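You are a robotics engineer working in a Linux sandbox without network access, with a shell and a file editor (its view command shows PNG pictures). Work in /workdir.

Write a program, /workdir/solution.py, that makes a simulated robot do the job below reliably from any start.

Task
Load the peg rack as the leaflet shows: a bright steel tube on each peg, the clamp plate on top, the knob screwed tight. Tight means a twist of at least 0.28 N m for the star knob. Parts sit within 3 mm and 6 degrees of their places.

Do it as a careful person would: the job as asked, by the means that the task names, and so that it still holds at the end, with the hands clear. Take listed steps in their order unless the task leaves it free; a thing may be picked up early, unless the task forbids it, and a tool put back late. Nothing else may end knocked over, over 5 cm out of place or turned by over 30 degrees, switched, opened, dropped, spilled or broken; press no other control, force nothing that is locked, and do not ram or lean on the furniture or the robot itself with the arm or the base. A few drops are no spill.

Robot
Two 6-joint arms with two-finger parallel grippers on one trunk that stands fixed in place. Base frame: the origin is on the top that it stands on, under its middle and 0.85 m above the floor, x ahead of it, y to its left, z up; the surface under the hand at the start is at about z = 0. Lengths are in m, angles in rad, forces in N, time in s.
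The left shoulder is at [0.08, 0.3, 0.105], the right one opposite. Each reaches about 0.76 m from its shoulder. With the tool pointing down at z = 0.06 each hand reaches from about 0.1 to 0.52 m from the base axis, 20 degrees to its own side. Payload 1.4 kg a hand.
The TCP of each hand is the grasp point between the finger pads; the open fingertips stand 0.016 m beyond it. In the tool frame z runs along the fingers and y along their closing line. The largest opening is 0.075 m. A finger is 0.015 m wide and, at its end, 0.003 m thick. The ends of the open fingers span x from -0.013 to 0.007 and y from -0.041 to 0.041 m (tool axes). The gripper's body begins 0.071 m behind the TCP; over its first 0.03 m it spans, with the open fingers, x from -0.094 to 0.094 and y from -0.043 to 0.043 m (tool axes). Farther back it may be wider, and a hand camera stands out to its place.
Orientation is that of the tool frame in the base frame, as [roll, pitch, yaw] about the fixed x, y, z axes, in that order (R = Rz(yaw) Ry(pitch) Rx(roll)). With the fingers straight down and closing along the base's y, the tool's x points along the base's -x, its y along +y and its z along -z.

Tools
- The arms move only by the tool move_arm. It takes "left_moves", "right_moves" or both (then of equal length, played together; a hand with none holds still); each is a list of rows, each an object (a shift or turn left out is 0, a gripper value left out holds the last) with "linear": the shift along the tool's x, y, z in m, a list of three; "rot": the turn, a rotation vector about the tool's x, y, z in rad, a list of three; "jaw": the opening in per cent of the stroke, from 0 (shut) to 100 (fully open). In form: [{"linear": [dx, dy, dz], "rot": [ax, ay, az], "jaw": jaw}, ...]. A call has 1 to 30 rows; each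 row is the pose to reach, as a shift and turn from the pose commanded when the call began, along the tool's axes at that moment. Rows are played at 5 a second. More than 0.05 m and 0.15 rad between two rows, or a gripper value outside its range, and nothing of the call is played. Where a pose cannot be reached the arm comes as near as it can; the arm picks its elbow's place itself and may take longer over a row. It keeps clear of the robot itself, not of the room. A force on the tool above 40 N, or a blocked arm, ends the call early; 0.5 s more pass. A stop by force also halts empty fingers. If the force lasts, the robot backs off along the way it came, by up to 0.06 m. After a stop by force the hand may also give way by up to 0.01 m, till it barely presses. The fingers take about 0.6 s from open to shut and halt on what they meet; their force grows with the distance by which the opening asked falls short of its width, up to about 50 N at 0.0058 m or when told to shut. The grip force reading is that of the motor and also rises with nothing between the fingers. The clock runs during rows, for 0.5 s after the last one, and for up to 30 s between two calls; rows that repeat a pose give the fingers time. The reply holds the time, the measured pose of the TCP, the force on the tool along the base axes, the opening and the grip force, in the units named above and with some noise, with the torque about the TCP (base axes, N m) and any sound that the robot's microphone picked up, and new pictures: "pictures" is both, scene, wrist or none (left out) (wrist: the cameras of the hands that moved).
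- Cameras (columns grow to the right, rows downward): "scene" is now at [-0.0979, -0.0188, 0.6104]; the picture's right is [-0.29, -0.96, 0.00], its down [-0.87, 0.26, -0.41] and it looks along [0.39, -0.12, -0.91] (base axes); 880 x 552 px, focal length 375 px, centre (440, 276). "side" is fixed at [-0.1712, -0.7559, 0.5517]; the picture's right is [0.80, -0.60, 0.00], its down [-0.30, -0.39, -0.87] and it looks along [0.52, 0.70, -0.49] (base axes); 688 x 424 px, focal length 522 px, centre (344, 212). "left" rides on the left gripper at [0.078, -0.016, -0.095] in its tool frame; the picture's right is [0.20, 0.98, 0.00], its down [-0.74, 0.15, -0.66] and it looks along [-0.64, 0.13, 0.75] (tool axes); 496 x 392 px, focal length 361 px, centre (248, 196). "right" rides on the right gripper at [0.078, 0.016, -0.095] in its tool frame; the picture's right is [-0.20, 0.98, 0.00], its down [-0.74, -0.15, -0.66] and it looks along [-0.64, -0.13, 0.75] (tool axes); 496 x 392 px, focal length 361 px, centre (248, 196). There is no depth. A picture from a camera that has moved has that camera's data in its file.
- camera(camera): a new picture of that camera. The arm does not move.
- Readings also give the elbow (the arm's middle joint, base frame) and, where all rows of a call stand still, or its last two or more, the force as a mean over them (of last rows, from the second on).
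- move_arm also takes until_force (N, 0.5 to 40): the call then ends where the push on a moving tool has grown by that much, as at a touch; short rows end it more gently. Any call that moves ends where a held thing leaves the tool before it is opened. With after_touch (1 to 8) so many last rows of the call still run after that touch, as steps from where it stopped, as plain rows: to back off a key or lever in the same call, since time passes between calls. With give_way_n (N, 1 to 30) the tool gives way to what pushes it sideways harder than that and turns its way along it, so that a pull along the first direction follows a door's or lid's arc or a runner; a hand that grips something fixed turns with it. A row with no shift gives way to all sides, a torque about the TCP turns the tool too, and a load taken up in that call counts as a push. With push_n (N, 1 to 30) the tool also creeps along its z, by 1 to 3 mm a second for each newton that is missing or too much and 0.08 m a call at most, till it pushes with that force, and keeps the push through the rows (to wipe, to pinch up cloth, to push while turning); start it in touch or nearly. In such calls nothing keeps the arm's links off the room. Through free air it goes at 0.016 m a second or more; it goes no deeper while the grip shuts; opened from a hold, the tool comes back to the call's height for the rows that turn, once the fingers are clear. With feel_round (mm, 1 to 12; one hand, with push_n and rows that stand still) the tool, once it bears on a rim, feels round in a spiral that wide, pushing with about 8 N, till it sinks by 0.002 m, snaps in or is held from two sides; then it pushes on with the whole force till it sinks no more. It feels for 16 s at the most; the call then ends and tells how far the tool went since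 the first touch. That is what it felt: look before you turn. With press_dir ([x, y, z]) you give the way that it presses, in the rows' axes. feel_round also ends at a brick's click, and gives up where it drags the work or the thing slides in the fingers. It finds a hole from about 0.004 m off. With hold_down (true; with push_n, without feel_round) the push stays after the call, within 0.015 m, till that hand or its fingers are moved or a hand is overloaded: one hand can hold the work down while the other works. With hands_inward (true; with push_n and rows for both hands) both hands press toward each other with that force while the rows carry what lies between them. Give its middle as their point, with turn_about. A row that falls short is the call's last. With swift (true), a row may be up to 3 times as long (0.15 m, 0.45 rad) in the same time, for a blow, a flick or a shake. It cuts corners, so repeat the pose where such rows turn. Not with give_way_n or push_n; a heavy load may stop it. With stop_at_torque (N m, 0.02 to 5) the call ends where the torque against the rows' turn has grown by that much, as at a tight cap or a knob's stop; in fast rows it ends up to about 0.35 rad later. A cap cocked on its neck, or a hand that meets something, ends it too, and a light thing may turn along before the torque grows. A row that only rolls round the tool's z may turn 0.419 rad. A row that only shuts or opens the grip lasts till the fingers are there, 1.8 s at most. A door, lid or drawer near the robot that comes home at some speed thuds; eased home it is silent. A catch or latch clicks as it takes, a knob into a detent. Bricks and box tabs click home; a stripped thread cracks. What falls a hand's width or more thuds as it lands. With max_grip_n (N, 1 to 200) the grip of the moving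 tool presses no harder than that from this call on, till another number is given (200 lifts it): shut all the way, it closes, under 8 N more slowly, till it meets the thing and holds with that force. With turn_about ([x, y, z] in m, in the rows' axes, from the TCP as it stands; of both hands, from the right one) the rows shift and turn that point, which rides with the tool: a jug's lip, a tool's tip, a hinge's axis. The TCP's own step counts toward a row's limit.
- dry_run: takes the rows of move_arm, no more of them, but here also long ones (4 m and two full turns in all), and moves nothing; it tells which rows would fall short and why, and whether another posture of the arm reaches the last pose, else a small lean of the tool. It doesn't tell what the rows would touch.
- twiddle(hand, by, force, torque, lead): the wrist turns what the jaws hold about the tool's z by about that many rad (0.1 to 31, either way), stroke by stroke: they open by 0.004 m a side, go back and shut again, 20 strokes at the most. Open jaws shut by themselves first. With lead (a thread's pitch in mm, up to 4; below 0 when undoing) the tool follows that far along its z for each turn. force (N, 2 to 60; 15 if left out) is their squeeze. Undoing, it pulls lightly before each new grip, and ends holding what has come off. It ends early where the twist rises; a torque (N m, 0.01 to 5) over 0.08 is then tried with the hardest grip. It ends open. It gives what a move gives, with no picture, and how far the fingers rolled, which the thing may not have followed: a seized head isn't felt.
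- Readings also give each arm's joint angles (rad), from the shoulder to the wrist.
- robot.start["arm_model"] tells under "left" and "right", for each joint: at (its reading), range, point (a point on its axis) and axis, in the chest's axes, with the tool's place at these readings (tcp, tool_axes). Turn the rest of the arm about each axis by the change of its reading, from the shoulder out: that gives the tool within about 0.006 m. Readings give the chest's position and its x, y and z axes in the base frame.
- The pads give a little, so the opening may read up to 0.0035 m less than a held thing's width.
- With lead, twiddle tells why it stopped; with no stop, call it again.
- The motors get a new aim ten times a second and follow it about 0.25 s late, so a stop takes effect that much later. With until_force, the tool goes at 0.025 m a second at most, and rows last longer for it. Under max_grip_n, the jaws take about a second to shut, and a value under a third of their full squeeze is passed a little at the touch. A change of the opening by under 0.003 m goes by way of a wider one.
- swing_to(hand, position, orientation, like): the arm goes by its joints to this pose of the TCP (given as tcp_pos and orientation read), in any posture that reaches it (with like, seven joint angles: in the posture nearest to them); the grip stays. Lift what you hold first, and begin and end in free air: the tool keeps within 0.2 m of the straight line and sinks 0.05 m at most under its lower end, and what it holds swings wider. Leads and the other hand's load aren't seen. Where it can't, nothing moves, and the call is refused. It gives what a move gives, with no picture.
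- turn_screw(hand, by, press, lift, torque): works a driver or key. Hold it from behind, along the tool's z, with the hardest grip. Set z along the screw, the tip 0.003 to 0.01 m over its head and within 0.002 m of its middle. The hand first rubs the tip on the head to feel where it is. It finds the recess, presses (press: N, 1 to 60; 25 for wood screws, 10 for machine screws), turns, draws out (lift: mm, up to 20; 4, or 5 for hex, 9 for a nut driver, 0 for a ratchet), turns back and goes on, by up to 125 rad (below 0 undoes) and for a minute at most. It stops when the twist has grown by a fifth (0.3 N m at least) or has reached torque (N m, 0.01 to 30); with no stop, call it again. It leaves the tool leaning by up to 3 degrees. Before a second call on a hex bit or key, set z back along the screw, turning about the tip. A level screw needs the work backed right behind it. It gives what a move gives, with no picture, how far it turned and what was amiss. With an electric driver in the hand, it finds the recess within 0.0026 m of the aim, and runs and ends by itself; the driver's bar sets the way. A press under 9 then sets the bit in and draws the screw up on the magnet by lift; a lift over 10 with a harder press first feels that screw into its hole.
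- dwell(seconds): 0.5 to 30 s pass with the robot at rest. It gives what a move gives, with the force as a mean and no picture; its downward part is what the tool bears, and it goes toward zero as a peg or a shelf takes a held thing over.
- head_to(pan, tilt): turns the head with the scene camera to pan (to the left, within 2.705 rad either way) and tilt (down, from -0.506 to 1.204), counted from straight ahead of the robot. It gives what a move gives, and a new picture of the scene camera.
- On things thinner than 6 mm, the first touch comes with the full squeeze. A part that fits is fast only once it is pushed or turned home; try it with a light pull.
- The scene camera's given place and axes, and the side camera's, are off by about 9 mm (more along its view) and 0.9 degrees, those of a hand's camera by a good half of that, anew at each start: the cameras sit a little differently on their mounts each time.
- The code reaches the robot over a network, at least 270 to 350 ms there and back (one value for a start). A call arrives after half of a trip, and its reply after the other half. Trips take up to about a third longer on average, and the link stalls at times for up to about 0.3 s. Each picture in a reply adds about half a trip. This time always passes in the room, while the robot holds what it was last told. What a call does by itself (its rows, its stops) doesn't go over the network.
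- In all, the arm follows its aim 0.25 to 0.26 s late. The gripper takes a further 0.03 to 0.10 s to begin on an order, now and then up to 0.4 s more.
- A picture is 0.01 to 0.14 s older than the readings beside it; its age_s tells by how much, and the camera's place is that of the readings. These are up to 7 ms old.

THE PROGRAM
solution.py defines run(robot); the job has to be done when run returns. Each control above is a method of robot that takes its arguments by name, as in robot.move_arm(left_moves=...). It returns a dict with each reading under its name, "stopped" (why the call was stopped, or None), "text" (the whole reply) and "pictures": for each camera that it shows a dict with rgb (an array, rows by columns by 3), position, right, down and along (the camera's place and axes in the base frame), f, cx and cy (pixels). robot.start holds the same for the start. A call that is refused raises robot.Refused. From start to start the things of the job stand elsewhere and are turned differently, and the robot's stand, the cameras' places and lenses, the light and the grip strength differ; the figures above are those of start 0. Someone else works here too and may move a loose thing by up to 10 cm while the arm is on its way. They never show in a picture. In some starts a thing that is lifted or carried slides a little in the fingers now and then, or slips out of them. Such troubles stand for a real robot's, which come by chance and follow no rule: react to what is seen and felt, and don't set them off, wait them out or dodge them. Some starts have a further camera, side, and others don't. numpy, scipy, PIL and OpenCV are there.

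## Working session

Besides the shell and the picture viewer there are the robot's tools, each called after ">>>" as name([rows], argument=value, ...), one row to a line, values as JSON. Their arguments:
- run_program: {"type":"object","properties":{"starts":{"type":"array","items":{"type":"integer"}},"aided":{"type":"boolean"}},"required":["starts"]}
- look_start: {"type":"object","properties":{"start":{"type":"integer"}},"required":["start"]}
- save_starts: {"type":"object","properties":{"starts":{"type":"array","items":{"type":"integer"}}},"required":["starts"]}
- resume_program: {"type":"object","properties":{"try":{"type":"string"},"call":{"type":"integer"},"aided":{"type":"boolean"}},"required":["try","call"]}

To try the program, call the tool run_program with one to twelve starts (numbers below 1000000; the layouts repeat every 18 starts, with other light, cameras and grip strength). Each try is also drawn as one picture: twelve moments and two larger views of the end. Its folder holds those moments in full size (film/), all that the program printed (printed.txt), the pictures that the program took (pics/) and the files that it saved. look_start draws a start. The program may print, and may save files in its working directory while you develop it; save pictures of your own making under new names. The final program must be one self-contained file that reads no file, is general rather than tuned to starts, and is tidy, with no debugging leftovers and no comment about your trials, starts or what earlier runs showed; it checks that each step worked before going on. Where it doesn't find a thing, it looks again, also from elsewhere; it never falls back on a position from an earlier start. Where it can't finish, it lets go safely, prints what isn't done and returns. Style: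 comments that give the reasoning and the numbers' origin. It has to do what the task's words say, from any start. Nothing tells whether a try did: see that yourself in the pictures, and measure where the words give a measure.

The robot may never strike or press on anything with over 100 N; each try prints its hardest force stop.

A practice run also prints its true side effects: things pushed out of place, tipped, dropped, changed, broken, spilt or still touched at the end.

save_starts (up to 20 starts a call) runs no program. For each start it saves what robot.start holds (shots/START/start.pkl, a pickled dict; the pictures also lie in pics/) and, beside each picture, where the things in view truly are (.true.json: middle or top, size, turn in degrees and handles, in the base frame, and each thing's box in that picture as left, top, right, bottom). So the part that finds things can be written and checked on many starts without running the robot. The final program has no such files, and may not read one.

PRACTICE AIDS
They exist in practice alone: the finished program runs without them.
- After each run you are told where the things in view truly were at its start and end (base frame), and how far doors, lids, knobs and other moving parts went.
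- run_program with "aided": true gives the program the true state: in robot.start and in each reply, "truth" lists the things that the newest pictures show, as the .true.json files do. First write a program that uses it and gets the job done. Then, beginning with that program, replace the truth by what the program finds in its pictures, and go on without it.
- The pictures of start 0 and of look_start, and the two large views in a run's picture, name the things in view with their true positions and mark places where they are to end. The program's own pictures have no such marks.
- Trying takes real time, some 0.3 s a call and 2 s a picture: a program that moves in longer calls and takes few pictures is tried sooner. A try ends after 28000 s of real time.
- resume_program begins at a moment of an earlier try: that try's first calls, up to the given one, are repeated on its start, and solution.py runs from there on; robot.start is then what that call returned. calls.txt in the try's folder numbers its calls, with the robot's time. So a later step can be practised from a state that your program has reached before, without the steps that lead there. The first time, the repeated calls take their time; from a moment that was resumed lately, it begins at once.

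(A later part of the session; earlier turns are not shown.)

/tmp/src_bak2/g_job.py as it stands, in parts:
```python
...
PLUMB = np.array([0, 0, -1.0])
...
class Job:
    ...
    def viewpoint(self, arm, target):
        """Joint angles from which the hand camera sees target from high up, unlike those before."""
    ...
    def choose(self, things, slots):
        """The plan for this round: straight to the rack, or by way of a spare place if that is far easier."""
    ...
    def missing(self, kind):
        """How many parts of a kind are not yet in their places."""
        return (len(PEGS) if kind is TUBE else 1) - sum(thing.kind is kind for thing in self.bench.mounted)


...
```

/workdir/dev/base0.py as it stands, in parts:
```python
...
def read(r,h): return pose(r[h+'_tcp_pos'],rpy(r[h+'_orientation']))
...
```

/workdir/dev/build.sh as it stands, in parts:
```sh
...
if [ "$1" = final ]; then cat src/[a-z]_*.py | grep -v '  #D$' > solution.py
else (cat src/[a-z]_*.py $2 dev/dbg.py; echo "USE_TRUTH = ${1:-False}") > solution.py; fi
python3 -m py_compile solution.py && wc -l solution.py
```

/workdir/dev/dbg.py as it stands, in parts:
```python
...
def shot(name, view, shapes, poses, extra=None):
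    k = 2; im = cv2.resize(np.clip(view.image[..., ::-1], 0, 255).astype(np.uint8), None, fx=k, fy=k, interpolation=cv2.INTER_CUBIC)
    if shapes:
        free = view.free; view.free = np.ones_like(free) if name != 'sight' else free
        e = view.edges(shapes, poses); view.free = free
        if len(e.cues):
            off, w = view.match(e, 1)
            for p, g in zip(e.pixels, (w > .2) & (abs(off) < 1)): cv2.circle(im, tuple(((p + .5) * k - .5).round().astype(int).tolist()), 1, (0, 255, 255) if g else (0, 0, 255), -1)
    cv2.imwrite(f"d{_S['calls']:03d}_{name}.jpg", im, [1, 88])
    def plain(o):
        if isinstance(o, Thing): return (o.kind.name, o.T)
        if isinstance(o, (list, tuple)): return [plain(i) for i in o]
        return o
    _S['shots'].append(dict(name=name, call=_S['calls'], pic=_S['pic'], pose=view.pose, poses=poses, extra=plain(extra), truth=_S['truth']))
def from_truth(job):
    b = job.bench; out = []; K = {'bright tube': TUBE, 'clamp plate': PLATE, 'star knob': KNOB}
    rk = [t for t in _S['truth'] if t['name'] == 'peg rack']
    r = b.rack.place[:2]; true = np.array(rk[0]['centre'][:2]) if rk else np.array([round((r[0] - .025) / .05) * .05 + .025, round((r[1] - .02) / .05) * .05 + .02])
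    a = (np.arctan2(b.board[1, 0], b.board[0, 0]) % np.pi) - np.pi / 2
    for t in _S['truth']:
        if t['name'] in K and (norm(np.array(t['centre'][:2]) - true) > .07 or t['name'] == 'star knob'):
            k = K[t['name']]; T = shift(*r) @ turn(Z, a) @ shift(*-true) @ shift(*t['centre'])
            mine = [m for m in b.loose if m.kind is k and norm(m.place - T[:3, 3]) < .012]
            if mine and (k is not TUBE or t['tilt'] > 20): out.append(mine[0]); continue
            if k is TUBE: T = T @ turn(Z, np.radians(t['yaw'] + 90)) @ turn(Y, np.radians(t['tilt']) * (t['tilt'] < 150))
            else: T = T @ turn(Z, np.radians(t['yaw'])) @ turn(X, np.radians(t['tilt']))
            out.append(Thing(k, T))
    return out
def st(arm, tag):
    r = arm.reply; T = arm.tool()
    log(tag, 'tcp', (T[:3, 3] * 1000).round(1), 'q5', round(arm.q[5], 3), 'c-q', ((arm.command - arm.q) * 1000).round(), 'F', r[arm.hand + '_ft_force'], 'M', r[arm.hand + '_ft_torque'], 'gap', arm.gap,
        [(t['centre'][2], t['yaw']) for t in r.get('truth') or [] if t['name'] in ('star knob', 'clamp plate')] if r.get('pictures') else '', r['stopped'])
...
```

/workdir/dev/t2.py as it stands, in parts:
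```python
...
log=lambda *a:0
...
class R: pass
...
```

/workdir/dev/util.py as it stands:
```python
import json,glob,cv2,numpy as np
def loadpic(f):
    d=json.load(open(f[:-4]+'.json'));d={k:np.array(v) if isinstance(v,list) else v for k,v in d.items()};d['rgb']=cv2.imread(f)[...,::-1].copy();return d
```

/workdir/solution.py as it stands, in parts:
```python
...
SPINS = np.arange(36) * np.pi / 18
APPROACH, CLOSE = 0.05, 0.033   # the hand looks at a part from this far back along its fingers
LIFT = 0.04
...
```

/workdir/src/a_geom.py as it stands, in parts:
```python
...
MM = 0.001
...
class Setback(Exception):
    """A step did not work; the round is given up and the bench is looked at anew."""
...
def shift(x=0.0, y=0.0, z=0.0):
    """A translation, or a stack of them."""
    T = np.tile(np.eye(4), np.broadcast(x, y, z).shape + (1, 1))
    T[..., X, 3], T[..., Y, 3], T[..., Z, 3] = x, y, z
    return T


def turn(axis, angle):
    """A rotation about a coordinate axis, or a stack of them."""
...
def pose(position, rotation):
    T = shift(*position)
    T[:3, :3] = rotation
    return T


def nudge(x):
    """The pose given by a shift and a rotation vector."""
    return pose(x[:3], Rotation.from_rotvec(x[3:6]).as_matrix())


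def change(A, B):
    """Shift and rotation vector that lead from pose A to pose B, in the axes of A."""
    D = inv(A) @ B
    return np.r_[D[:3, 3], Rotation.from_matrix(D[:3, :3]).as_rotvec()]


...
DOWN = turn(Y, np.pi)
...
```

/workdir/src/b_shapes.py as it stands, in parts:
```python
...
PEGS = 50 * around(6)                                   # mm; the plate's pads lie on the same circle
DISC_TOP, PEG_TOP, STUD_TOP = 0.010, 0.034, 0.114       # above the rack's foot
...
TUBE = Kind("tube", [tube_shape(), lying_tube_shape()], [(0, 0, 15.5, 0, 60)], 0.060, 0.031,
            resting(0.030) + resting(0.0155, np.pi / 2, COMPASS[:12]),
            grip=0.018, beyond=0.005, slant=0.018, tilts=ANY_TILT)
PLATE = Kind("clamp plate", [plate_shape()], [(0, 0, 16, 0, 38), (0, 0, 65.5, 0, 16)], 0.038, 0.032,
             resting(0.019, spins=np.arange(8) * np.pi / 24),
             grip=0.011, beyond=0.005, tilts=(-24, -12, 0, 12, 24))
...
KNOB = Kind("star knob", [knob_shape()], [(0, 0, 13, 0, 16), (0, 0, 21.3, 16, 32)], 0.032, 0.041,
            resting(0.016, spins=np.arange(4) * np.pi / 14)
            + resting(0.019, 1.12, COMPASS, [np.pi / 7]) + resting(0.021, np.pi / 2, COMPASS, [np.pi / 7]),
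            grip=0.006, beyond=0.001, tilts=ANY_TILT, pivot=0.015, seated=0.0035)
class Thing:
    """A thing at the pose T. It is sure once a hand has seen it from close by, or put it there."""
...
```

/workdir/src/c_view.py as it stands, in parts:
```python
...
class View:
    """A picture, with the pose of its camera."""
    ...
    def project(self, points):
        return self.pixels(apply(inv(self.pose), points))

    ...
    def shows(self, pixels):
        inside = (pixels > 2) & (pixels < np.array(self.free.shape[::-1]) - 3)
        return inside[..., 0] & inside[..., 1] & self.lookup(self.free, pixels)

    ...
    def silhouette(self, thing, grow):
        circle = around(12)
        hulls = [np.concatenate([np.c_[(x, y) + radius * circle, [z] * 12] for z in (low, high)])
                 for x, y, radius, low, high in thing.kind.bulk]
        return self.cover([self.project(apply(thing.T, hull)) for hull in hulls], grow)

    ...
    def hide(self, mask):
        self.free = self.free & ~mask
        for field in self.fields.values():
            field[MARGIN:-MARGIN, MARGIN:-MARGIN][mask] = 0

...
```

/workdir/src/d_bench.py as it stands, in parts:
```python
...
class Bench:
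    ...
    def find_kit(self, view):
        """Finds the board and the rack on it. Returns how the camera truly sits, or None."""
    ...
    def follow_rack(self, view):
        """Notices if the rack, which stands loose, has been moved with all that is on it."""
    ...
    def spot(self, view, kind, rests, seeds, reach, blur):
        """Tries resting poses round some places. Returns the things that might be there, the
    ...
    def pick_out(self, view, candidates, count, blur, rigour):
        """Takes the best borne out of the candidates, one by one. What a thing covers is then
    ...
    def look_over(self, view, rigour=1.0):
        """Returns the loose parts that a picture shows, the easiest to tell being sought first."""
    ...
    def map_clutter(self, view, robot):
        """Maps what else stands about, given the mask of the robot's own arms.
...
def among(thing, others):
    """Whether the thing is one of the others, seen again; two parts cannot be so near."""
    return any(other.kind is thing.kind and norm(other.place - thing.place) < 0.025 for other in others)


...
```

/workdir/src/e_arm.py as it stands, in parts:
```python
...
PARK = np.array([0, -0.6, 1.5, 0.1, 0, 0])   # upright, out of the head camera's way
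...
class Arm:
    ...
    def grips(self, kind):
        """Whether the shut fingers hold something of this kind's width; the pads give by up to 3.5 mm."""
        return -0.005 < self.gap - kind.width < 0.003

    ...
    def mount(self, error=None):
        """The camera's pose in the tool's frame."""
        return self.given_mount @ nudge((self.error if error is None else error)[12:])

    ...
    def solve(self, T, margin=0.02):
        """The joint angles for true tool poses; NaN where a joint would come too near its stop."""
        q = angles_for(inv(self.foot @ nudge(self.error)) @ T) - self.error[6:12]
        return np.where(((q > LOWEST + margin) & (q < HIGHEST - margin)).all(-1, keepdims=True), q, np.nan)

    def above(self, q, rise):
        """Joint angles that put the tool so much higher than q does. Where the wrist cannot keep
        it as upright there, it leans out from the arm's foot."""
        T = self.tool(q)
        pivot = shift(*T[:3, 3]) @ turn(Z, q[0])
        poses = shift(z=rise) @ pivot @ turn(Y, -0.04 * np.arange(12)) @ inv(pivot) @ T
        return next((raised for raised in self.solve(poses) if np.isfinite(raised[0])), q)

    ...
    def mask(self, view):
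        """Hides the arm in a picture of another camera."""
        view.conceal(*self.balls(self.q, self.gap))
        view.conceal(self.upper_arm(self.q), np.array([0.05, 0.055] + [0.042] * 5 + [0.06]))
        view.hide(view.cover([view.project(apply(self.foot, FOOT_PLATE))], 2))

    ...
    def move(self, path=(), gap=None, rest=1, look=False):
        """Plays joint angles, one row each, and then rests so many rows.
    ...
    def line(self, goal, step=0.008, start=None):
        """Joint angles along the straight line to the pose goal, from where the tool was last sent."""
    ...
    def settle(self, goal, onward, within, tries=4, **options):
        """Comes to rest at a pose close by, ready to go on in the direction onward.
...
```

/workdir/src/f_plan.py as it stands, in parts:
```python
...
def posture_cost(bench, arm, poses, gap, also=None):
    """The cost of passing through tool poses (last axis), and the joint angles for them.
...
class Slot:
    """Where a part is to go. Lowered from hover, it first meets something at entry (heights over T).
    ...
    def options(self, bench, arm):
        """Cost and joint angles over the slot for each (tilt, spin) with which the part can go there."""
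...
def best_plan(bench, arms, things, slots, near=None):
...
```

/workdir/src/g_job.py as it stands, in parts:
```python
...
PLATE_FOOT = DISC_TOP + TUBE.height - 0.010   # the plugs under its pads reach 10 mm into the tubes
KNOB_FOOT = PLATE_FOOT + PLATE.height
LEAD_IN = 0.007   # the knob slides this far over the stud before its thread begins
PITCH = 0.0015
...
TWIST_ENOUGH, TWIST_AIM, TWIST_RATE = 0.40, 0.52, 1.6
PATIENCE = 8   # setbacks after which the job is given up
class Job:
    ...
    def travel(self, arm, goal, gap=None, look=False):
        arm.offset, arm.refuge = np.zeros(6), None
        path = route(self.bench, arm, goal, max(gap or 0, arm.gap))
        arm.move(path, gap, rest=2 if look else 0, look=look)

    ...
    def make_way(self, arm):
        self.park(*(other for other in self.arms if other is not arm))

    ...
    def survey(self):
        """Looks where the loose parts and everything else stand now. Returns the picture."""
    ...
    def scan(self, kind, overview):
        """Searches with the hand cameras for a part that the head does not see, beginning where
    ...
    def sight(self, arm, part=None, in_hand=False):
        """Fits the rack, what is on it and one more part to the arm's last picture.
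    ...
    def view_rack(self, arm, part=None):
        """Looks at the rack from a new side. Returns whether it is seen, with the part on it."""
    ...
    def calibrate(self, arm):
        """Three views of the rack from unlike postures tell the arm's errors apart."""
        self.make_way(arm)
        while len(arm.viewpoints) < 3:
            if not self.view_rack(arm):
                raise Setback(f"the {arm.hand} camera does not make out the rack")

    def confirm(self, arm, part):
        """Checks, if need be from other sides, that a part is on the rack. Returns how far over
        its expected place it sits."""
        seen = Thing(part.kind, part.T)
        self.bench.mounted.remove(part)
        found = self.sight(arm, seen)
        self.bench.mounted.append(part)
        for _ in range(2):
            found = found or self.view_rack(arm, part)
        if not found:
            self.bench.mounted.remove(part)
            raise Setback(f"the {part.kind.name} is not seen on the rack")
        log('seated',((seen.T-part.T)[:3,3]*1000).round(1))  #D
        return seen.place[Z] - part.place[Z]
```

```bash
cd /workdir; python3 - <<'E'
p='src/g_job.py'; s=open(p).read()
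s=s[:s.index('    def confirm(self')]+'''    def confirm(self, arm, part):
        """Checks, if need be from other sides, that a mounted part is there. Returns how far over
        its place it sits."""
        place = part.T
        if not (self.sight(arm, part) or any(self.view_rack(arm, part) for _ in range(2))):
            self.bench.mounted.remove(part)
            raise Setback(f"the {part.kind.name} is not seen on the rack")
        log('seated',((part.T-place)[:3,3]*1000).round(1))  #D
        excess, part.T = part.place[Z] - place[Z, 3], place
        return excess

    # Taking a part

    def find_again(self, arm, thing):
        """Measures the thing, and what stands round it, in the hand camera's picture."""
        bench, view, stood = self.bench, arm.view(), thing.standing
        for other in [bench.rack] + bench.mounted:
            view.hide(view.silhouette(other, 1))
        near = [other for other in bench.loose if norm(other.place - thing.place) < 0.08]
        thing.sure = False
        for other in sorted(near, key=lambda other: norm(other.place - view.pose[:3, 3])):
            if other is thing or view.shows(view.project(other.place[None]))[0]:
                # 36 pixels are about half a tube's width.
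                candidates = bench.spot(view, other.kind, other.kind.rests, [other.place], 36, 2)
                seen = bench.pick_out(view, candidates, 1, 2, 0.6)
                log('again',other is thing,[(round(s.score,2),((s.place-other.place)*1000).round(1),s.T[:3,2].round(2)) for s in seen])  #D
                if other is thing: shot('again',view,[s.shape for s in seen],[inv(view.pose)@s.T for s in seen],(arm.mount(),arm.gap,arm.q,thing,bench.board))  #D
                if seen and seen[0].score > 0.4:
                    other.T, other.sure = seen[0].T, True
        if not thing.sure:
            bench.blanks.append(thing)
            raise Setback(f"the {thing.kind.name} is not where it was seen")
        if thing.standing != stood:
            raise Setback(f"the {thing.kind.name} does not rest as it seemed to")

    def approach(self, plan):
        """Brings the open fingers round the plan's part. Returns the plan as it was adapted."""
        bench, arm, thing, kind = self.bench, plan.arm, plan.thing, plan.thing.kind
        self.travel(arm, plan.over_part, kind.width + 0.012, look=True)
        for looks in range(6):
            self.find_again(arm, thing)
            plan = best_plan(bench, [arm], [thing], [plan.slot], arm.q)
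            if plan is None:
                raise Setback(f"the {kind.name} cannot be gripped as it lies")
            tool = plan.frame @ plan.grip
            way = change(arm.tool(), tool @ shift(z=-CLOSE))
            log('replan',plan.info,(way*1000).round())  #D
            if norm(way[:3]) > 0.035 or norm(way[3:]) > 0.25:
                self.travel(arm, plan.over_part, look=True)
                continue
            # The fingers open as wide as keeps them clearest of both the part and its neighbours.
            gaps = kind.width + np.array([0.008, 0.012, 0.018, 0.026])
            gap = gaps[np.argmin([posture_cost(bench, arm, tool @ shift(z=[0, -0.02]), gap)[0] for gap in gaps])]
            last = looks > 0 and norm(way[:3]) < 0.005
            arm.settle(tool @ shift(z=-CLOSE), tool[:3, Z], 0.0012, 3, gap=gap, look=not last)
            if last:
                arm.refuge = tool @ shift(z=-APPROACH)
                arm.move(arm.line(tool, 0.006))
                log('at',gap,(change(tool,arm.tool())*1000).round(1))  #D
                if norm(change(tool, arm.tool())[:3]) > 0.007:
                    raise Setback(f"the fingers are held up on their way round the {kind.name}")
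                return plan
        raise Setback(f"the {kind.name} does not stay where it is")

    def take(self, plan):
        """Picks the plan's part up. Returns the plan as it was adapted."""
        plan = self.approach(plan)
        arm, thing, kind = plan.arm, plan.thing, plan.thing.kind
        arm.move(gap=0, rest=2)
        log('grip',arm.gap,arm.reply[arm.hand+'_gripper_force'])  #D
        if not arm.grips(kind):
            thing.sure = False
            raise Setback(f"the fingers missed the {kind.name}")
        # Shutting has centred the part and squared it to the fingers; it keeps its spin.
        held = inv(arm.tool()) @ plan.frame
        axis = held[:3, Z] * [1, 0, 1]
        held = nudge(np.r_[0, -held[Y, 3], 0, np.cross(held[:3, Z], axis / norm(axis))]) @ held
        held[Y, 3] = 0
        if kind is PLATE or (kind is KNOB and thing.standing):
            held = held @ inv(plan.frame) @ thing.T
        self.bench.loose.remove(thing)
        arm.load, arm.source = Thing(kind, held), arm.tool()
        arm.refuge = shift(z=LIFT) @ arm.source
        arm.move(arm.line(arm.refuge, 0.012), rest=0)
        if not arm.grips(kind):
            raise Setback(f"the {kind.name} slipped out")
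        return plan

    # Putting it down

    def put(self, plan):
        """Carries the held part to the slot and lowers it there, with a few newtons at the end."""
        arm, slot, part = plan.arm, plan.slot, plan.arm.load

        def tool_at(height):
            now = inv(slot.T) @ arm.tool() @ part.T
            spin, step = np.arctan2(now[Y, X] - now[X, Y], now[X, X] + now[Y, Y]), 2 * np.pi / slot.spins
            if slot.spins < len(SPINS):
                spin = np.round(spin / step) * step
            return shift(z=height) @ slot.T @ turn(Z, spin) @ inv(part.T)

        def height():
            return (arm.tool() @ part.T)[Z, 3] - slot.T[Z, 3]

        def look():
            if not self.sight(arm, part, in_hand=True):
                raise Setback(f"the {arm.hand} camera does not make out both rack and {part.kind.name}")

        # Over the rack the part comes in above the tops of the tubes.
        self.travel(arm, arm.above(plan.over_slot, 0.035 * slot.on_rack), look=slot.on_rack)
        # If it catches, it is tried again a little to either side, first along the camera's view,
        # which is what the pictures tell least well.
        for aside in np.array([(0, 0), (0, 0), (1.5, 0), (-1.5, 0), (0, 1.5), (0, -1.5), (3, 0), (-3, 0)]) * MM:
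            if slot.on_rack:
                look()
                arm.settle(tool_at(slot.entry + 0.005), PLUMB, 0.002, 2, look=True)
                look()
            top, arm.refuge = tool_at(slot.entry + (0.004 if slot.on_rack else 0.01)), tool_at(slot.hover)
            top[:2, 3] += top[:2, :2] @ aside
            arm.settle(top, PLUMB, 0.0007 if slot.on_rack else 0.003)
            log('over',((arm.tool()-top)[:3,3]*1000).round(1))  #D
            for depth in (slot.entry - 0.012, -0.004) if slot.entry > 0.015 else (-0.004,):
                arm.move(arm.line(shift(z=depth + slot.T[Z, 3] - (top @ part.T)[Z, 3]) @ top, 0.004))
                log('down',round(depth,3),round(height(),4),((arm.tool()-top)[:3,3]*1000).round(1),arm.reply[arm.hand+'_ft_force'])  #D
                if height() > depth + 0.008:
                    break
            if not arm.grips(part.kind):
                raise Setback(f"the {part.kind.name} slipped out")
            if height() < part.kind.seated or not slot.on_rack:
                return
            self.withdraw(arm)
        raise Setback(f"the {part.kind.name} does not go on")

    def release(self, arm):
        """Lets the part go and rises from it."""
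        arm.move(gap=arm.load.kind.width + 0.008, rest=3)
        arm.load = None
        self.withdraw(arm)

    def open_slots(self):
        """Where the part may go that the leaflet asks for next."""
        bench, rack = self.bench, self.bench.rack.T
        if bench.missing(TUBE):
            entry = PEG_TOP - DISC_TOP
            seats = [Thing(TUBE, rack @ shift(*peg * MM, DISC_TOP + TUBE.height / 2)) for peg in PEGS]
            return [Slot(TUBE, seat.T, entry, entry + 0.012, tilt=0.7) for seat in seats if not among(seat, bench.mounted)]
        if bench.missing(PLATE):
            entry = STUD_TOP - PLATE_FOOT - 0.008
            return [Slot(PLATE, rack @ shift(z=PLATE_FOOT + PLATE.height / 2), entry, entry + 0.012, spins=6)]
        return [Slot(KNOB, rack @ shift(z=STUD_TOP - LEAD_IN + KNOB.height / 2), LEAD_IN, LEAD_IN + 0.008, tilt=0)]

    def round(self):
        """Looks over the bench and brings one part to the rack, or nearer to it."""
        bench = self.bench
        overview = self.survey()
        if not bench.missing(KNOB):
            return self.screw(self.back_to_knob())
        kind = self.open_slots()[0].kind
        self.scan(kind, overview)
        things = [thing for thing in bench.loose if thing.kind is kind]
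        if not things:
            bench.blanks, self.rigour = [], 0.7
            raise Setback(f"no {kind.name} was found")
        plan = choose(bench, self.arms, things, self.open_slots())
        while len(plan.arm.viewpoints) < 3:
            self.calibrate(plan.arm)
            plan = choose(bench, self.arms, things, self.open_slots())
        arm, slot = plan.arm, plan.slot
        log('PLAN',kind.name,arm.hand,plan.thing.place.round(3),plan.thing.T[:3,2].round(1),'->',slot.on_rack,slot.T[:3,3].round(3),slot.T[:3,2].round(1),plan.info,plan.over_part.round(2),plan.over_slot.round(2))  #D
        self.make_way(arm)
        self.put(self.take(plan))
        if not slot.on_rack:
            bench.loose.append(Thing(kind, slot.T, sure=True))
            return self.release(arm)
        bench.mounted.append(Thing(kind, slot.T))
        arm.source = None
        if kind is KNOB:
            return self.screw(arm)
        self.release(arm)
        if self.confirm(arm, bench.mounted[-1]) > 0.005:
            raise Setback(f"the {kind.name} sits too high")

    # Screwing the knob down

    def about_stud(self, angle, sink=0.0):
        """The motion that turns something clockwise about the stud and lowers it."""
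        rack = self.bench.rack.T
        return rack @ shift(z=-sink) @ turn(Z, -angle) @ inv(rack)

    def stroke(self, arm):
        """Turns the gripped knob as far as the wrist can. Returns whether it has come tight.

        The robot's own stop on torque is set off by the joints' friction, so the turn is made in
        steps, each so short that it could not take the twist past TWIST_AIM.
        """
        def excess(reading):
            return max(reading - min(np.median(self.twists), 0.25), 0)

        start, angle, strained = arm.tool(arm.aim), 0.0, 0.0
        while True:
            # After a new grip the twist is soon back where it was, so the last few steps count.
            step = (TWIST_AIM - min(max(map(excess, self.twists[-4:]), default=0), TWIST_ENOUGH)) / TWIST_RATE
            angle += step
            goal = self.about_stud(angle, PITCH * angle / (2 * np.pi)) @ start
            if np.isnan(arm.solve(goal)).any():
                return False
            arm.refuge = shift(z=0.03) @ goal
            arm.move([arm.solve(goal)])
            self.twists.append(arm.reply[arm.hand + "_ft_torque"][Z])
            twist = excess(self.twists[-1])
            if twist > .1: st(arm,'twist %.2f'%twist)  #D
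            if twist > TWIST_ENOUGH:
                return True
            strained = strained + step if twist > 0.15 else 0
            if strained > 1:
                raise Setback("the rack turns with the knob")

    def regrip(self, arm, seat):
        """Turns the open hand back round the knob as far as the wrist goes, and grips it anew.

        The fingers are long enough to hold it at any height of its way down, so the hand always
        grips a little over its final seat.
        """
        arm.load = None
        arm.move(gap=KNOB.width + 0.016, rest=3)
        across = arm.tool()[:2, Y]
        level = (shift(*seat[:3, 3]) @ turn(Z, np.arctan2(-across[X], across[Y]))
                 @ shift(z=KNOB.grip + 0.003) @ DOWN @ shift(z=-KNOB.beyond))
        way_back = arm.solve(self.about_stud(-0.12 * np.arange(40)) @ level, 0.04)
        able = np.isfinite(way_back[:, 0])
        if not able[:4].any():
            raise Setback(f"the {arm.hand} hand cannot turn round the star knob")
        first = able.argmax()
        arm.move(way_back[first:][np.logical_and.accumulate(able[first:])], rest=0)
        arm.refuge = shift(z=0.03) @ arm.tool(arm.aim)
        arm.settle(arm.tool(arm.aim), PLUMB, 0.0015, 2)
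        arm.move(gap=0, rest=2)
        if not arm.grips(KNOB):
            raise Setback("the fingers missed the star knob")
        arm.load, arm.source = Thing(KNOB, inv(arm.tool()) @ seat), None

    def screw(self, arm):
        """Screws the knob down stroke by stroke. The hand holds it or is round it to begin with."""
        knob = self.bench.mounted[-1]
        knob.T = self.bench.rack.T @ shift(z=KNOB_FOOT + KNOB.height / 2)
        for _ in range(30):   # its six turns take about ten
            if arm.load and self.stroke(arm):
                break
            self.regrip(arm, knob.T)
        else:
            raise Setback("the star knob does not come tight")
        self.release(arm)
        if self.confirm(arm, knob) > 0.004:
            raise Setback("the star knob binds before it is down")
        self.tight = True

    def back_to_knob(self):
        """Brings a hand round the knob that sits on the stud. Returns its arm."""
        slot = self.open_slots()[0]
        slot.hover = 0.03
        arm = min(self.arms, key=lambda arm: slot.options(self.bench, arm)[0].min())
        self.calibrate(arm)
        slot.known.clear()
        cost, q = slot.options(self.bench, arm)
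        if np.isinf(cost.min()):
            raise Setback("no hand can turn the star knob")
        self.travel(arm, q.reshape(-1, 6)[cost.argmin()], KNOB.width + 0.016, look=True)
        if not self.sight(arm):
            raise Setback(f"the {arm.hand} camera does not make out the rack")
        arm.refuge = arm.tool(arm.aim)
        arm.move(arm.line(shift(z=-slot.hover) @ arm.refuge))
        return arm

    # When something has gone wrong

    def withdraw(self, arm):
        """Draws a hand back from close work."""
        refuge, arm.refuge = arm.refuge, None
        if refuge is not None:
            if np.isfinite(arm.solve(refuge)).all():
                arm.move(arm.line(refuge), rest=2, look=True)
            else:
                self.rise(arm, refuge[Z, 3])

    def rise(self, arm, height):
        """Raises the tool to this height, if it is lower."""
        rise = height - arm.tool(arm.aim)[Z, 3]
        if rise > 0:
            arm.move([arm.above(arm.aim, rise * share) for share in np.linspace(0, 1, 7)[1:]], rest=2, look=True)

    def recover(self, arm):
        """Leaves the hand empty and over all parts. A part goes back to where it was taken from."""
        if arm.load and arm.source is not None:
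            source = Thing(arm.load.kind, arm.source @ arm.load.T)
            if arm.grips(source.kind):
                self.withdraw(arm)
                self.travel(arm, arm.line(arm.source, start=shift(z=LIFT) @ arm.source)[0])
                arm.move(arm.line(arm.source, 0.004))
                arm.refuge = arm.source @ shift(z=-APPROACH)
            self.bench.loose.append(source)
        arm.load = None
        arm.move(gap=max(arm.gap, TUBE.width) + 0.008, rest=4)
        self.withdraw(arm)
        self.rise(arm, 0.1)


def run(robot):
    job = Job(robot)

    def attempt(step, *arguments):
        try:
            step(*arguments)
            return True
        except (Setback, robot.Refused) as setback:
            print("Setback:", setback)
            log('SETBACK',setback)  #D
            return False

    setbacks = 0 if attempt(job.begin) else PATIENCE
    for _ in range(60):
        if job.tight or setbacks >= PATIENCE:
            break
        if not attempt(job.round):
            setbacks += 1
            for arm in job.arms:
                if abs(arm.q - PARK).max() > 0.1:
                    if arm.load is None or arm.grips(arm.load.kind):   # a slip is no fault of the posture
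                        arm.failures.append(arm.aim)
                    any(attempt(job.recover, arm) for _ in range(3))
    for arm in job.arms:
        attempt(job.park, arm)
    left = [f"{job.bench.missing(kind)} {kind.name}" for kind in (TUBE, PLATE, KNOB) if job.bench.missing(kind)]
    if job.tight:
        print("The rack is loaded and the knob is tight.")
    else:
        print("Not done: the knob is not tight." + (" Not on the rack: " + ", ".join(left) if left else ""))
'''
open(p,'w').write(s)
p='dev/dbg.py'; s=open(p).read()
a=s.index('def from_truth'); b=s.index('def st(')
s=s[:a]+s[b:]
s=s.replace("view.free = np.ones_like(free) if name != 'sight' else free","view.free = np.ones_like(free) if name != 'sight' else free")
open(p,'w').write(s)
E
cat > dev/t9.py <<'E'
from t2 import *
import cProfile
def mock(run,s,k=1):
    r=R();r.start=pickle.load(open(f'/workdir/shots/{s}/start.pkl','rb'));j=Job(r)
    H=[x for x in pickle.load(open(f'/workdir/runs/{run}/shots.pkl','rb')) if x['name']=='head']
    v=View(H[k]['pic']);b=j.bench;N=b.find_kit(v);v.pose=v.pose@N
    for a in j.arms:a.q=a.aim=PARK.copy();a.mask(v)
    robot=~v.free;t=time.time();b.follow_rack(v);t1=time.time()
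    b.loose=b.look_over(v);t2=time.time();b.map_clutter(v,robot);print('times',np.diff([t,t1,t2,time.time()]))
    return j,v
def play(j):
    b=j.bench
    for a in j.arms:
        for k in range(3):
            q=viewpoint(b,a,b.rack.place+[0,0,.03])
            if q is not None: a.viewpoints.append(q)
        print(a.hand,[a.tool(q)[2,3].round(3) for q in a.viewpoints])
    while b.missing(KNOB):
        t=time.time();slots=j.open_slots();kind=slots[0].kind;things=[x for x in b.loose if x.kind is kind]
        if not things: print('no',kind.name);b.mounted.append(Thing(kind,slots[0].T));continue
        try: p=choose(b,j.arms,things,slots)
        except Setback as e: print(e);b.mounted.append(Thing(kind,slots[0].T));b.loose.remove(things[0]);continue
        print(kind.name[:4],p.arm.hand[0],p.thing.place,p.thing.T[:3,2].round(1),'->' if p.slot.on_rack else 'SPARE',p.slot.T[:3,3],p.slot.T[:3,2].round(1) if not p.slot.on_rack else '',p.info,round(time.time()-t,1))
        b.loose.remove(p.thing);(b.mounted if p.slot.on_rack else b.loose).append(Thing(kind,p.slot.T))
if __name__=='__main__':
  for run in sys.argv[1:]:
    print('==',run);play(mock(run,int(run.split('start')[1])%18)[0])
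E
export OMP_NUM_THREADS=1 OPENBLAS_NUM_THREADS=1; cd dev; (python3 t9.py 020_start0 020_start2 > /tmp/a.txt 2>&1 & python3 t9.py 020_start1 020_start3 > /tmp/b.txt 2>&1; wait); cat /tmp/a.txt /tmp/b.txt | sed 's/np.float64//g; s/  */ /g'
```

```text
== 020_start0
times [ 0.716 11.093 0.442]
left [(0.184), (0.184), (0.203)]
right [(0.185), (0.185), (0.196)]
tube r [0.168 0.015 0.03 ] [-0. 0. 1.] -> [ 0.227 -0.004 0.052] (0.26, 0.25, 0.0, 0) 1.7
tube l [0.343 0.137 0.042] [-0. 0. 1.] -> [0.27 0.022 0.052] (0.27, 0.25, 0.0, 0) 1.3
tube r [ 0.132 -0.126 0.03 ] [-0. 0. 1.] -> [ 0.271 -0.078 0.052] (0.29, 0.25, 0.0, 0) 1.0
tube l [0.397 0.195 0.03 ] [-0. 0. 1.] -> [ 0.228 -0.054 0.052] (0.33, 0.25, 0.03, 0) 0.6
tube l [0.245 0.267 0.042] [-0. 0. 1.] -> [ 0.314 -0.003 0.052] (0.37, 0.26, 0.03, -18) 0.4
tube l [0.397 0.296 0.016] [1. 0.1 0. ] SPARE [0.271 0.132 0.028] [1. 0. 0.] (5.23, 0.58, 0.39, -90) 5.9
tube r [0.271 0.132 0.028] [1. 0. 0.] SPARE [0.271 0.112 0.042] [0. 0. 1.] (3.05, 1.06, 0.14, -50) 3.1
tube r [0.271 0.112 0.042] [0. 0. 1.] -> [ 0.314 -0.053 0.052] (0.6, 0.26, 0.29, -18) 0.3
clam r [ 0.273 -0.199 0.031] [-0. 0. 1.] -> [ 0.271 -0.028 0.091] (0.76, 0.68, 0.01, -12) 0.2
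star r [ 0.161 -0.373 0.016] [-0. 0. 1.] -> [ 0.271 -0.028 0.135] (1.63, 1.26, 0.25, 0) 0.1
== 020_start2
times [ 0.662 12.786 0.499]
left [(0.184), (0.184), (0.203)]
right [(0.185), (0.185), (0.177)]
tube r [ 0.168 -0.011 0.042] [-0. -0. 1.] -> [ 0.217 -0.075 0.052] (0.27, 0.25, 0.0, 0) 1.7
tube r [0.257 0.026 0.042] [-0. -0. 1.] -> [ 0.174 -0.1 0.052] (0.3, 0.25, 0.0, 0) 1.4
tube r [0.122 0.06 0.03 ] [-0. 0. 1.] -> [ 0.26 -0.101 0.052] (0.31, 0.25, 0.0, 0) 1.0
tube l [0.321 0.166 0.03 ] [-0. 0. 1.] -> [ 0.216 -0.175 0.052] (0.42, 0.26, 0.04, -18) 0.6
tube r [0.247 0.243 0.03 ] [-0. -0. 1.] -> [ 0.173 -0.15 0.052] (1.05, 0.61, 0.18, 35) 0.4
tube r [0.349 0.022 0.016] [ 1. -0. 0.] SPARE [0.217 0.035 0.028] [0.9 0.5 0. ] (5.41, 0.73, 0.39, -90) 5.5
tube l [0.217 0.035 0.028] [0.9 0.5 0. ] SPARE [ 0.337 -0.045 0.03 ] [0. 0. 1.] (3.09, 1.17, 0.14, -50) 3.2
tube r [ 0.337 -0.045 0.03 ] [0. 0. 1.] -> [ 0.26 -0.151 0.052] (0.53, 0.26, 0.24, -18) 0.2
clam r [ 0.251 -0.288 0.032] [0. 0. 1.] -> [ 0.217 -0.125 0.091] (0.75, 0.68, 0.01, -12) 0.1
star r [ 0.22 -0.408 0.028] [ 0. -0. 1.] -> [ 0.217 -0.125 0.135] (0.72, 0.5, 0.14, 0) 0.1
== 020_start1
times [ 0.714 10.062 0.587]
left [(0.184), (0.184), (0.194)]
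right [(0.185), (0.185), (0.177)]
tube r [ 0.133 -0.045 0.03 ] [ 0. -0. 1.] -> [ 0.224 -0.101 0.052] (0.27, 0.25, 0.0, 0) 1.3
tube l [0.374 0.006 0.029] [-0. 0. 1.] -> [ 0.267 -0.076 0.052] (0.3, 0.27, 0.02, 18) 1.2
tube r [0.285 0.04 0.042] [-0. 0. 1.] -> [ 0.311 -0.101 0.052] (0.33, 0.26, 0.03, -18) 0.7
tube l [0.406 0.145 0.03 ] [0. 0. 1.] -> [ 0.267 -0.176 0.052] (0.46, 0.32, 0.07, 35) 0.5
tube l [0.216 0.214 0.03 ] [-0. 0. 1.] -> [ 0.224 -0.151 0.052] (0.58, 0.27, 0.21, 18) 0.4
tube r [0.14 0.098 0.016] [1. 0.1 0. ] SPARE [0.267 0.034 0.028] [1. 0. 0.] (5.06, 0.6, 0.39, -90) 4.7
tube l [0.267 0.034 0.028] [1. 0. 0.] SPARE [0.267 0.014 0.042] [0. 0. 1.] (2.89, 0.92, 0.14, -50) 3.3
tube r [0.267 0.014 0.042] [0. 0. 1.] -> [ 0.311 -0.151 0.052] (0.59, 0.26, 0.29, -18) 0.3
clam r [ 0.266 -0.296 0.033] [-0. 0. 1.] -> [ 0.267 -0.126 0.091] (0.74, 0.68, 0.01, -12) 0.2
no star knob
== 020_start3
times [ 0.471 14.167 0.683]
left [(0.184), (0.184), (0.203)]
right [(0.185), (0.185), (0.204)]
tube l [0.398 0.145 0.03 ] [-0. 0. 1.] -> [0.281 0.02 0.052] (0.27, 0.25, 0.0, 0) 1.2
tube l [0.409 0.205 0.03 ] [0. 0. 1.] -> [ 0.238 -0.005 0.052] (0.28, 0.25, 0.0, 0) 1.1
tube r [0.159 0.118 0.03 ] [-0. 0. 1.] -> [ 0.325 -0.006 0.052] (0.32, 0.26, 0.03, -18) 1.0
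tube l [0.291 0.188 0.042] [-0. -0. 1.] -> [ 0.281 -0.08 0.052] (0.35, 0.27, 0.02, 18) 0.7
tube l [0.197 0.328 0.016] [-0.3 1. 0. ] SPARE [0.281 0.11 0.042] [0. 0. 1.] (3.22, 1.46, 0.14, -50) 6.7
tube l [0.281 0.11 0.042] [0. 0. 1.] -> [ 0.238 -0.055 0.052] (0.34, 0.25, 0.05, 0) 0.4
tube l [0.143 0.185 0.016] [-1. 0.1 -0. ] SPARE [0.281 0.13 0.028] [1. 0. 0.] (5.8, 1.05, 0.69, -70) 4.5
tube r [0.281 0.13 0.028] [1. 0. 0.] SPARE [0.281 0.11 0.042] [0. 0. 1.] (2.86, 0.92, 0.14, -50) 3.0
tube r [0.281 0.11 0.042] [0. 0. 1.] -> [ 0.324 -0.056 0.052] (0.55, 0.26, 0.24, -18) 0.2
clam r [ 0.323 -0.204 0.032] [-0. 0. 1.] -> [ 0.281 -0.03 0.091] (0.74, 0.68, 0.01, -12) 0.1
star r [ 0.189 -0.357 0.016] [0. 0. 1.] -> [ 0.281 -0.03 0.135] (1.08, 0.68, 0.28, 0) 0.1
```

```bash
cd /workdir; ls; wc -l src/*; cat dev/build.sh; cat dev/L; cat dev/S
```

```text
__pycache__
dev
pics
runs
shots
solution.py
src
start0
v
   75 src/a_geom.py
  229 src/b_shapes.py
  199 src/c_view.py
  251 src/d_bench.py
  283 src/e_arm.py
  277 src/f_plan.py
  505 src/g_job.py
 1819 total
#!/bin/bash
# build.sh [True|False|final] [experiment.py]
cd /workdir
if [ "$1" = final ]; then cat src/[a-z]_*.py | grep -v '  #D$' > solution.py
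else (cat src/[a-z]_*.py $2 dev/dbg.py; echo "USE_TRUTH = ${1:-False}") > solution.py; fi
python3 -m py_compile solution.py && wc -l solution.py
#!/bin/bash
# L rundir [first plan number]
grep -v -E 'survey|route| pre | at |mount' runs/$1/log.txt | cut -c1-${3:-260} | sed 's/  */ /g; s/ 0\. 0\. 0\. 0\. 0\. 0\. \]/]/' | awk -v k=${2:-0} '/PLAN/{n++} n>=k'
#!/bin/bash
# summary of setbacks and plans for run dirs
for d in "$@"; do echo "== $d $(tail -1 runs/$d/printed.txt | cut -c1-80) $(grep cpu runs/$d/log.txt | tail -1)"; grep -E "SETBACK|Traceback|REPLY.*heard" runs/$d/log.txt | cut -c1-150; done
```

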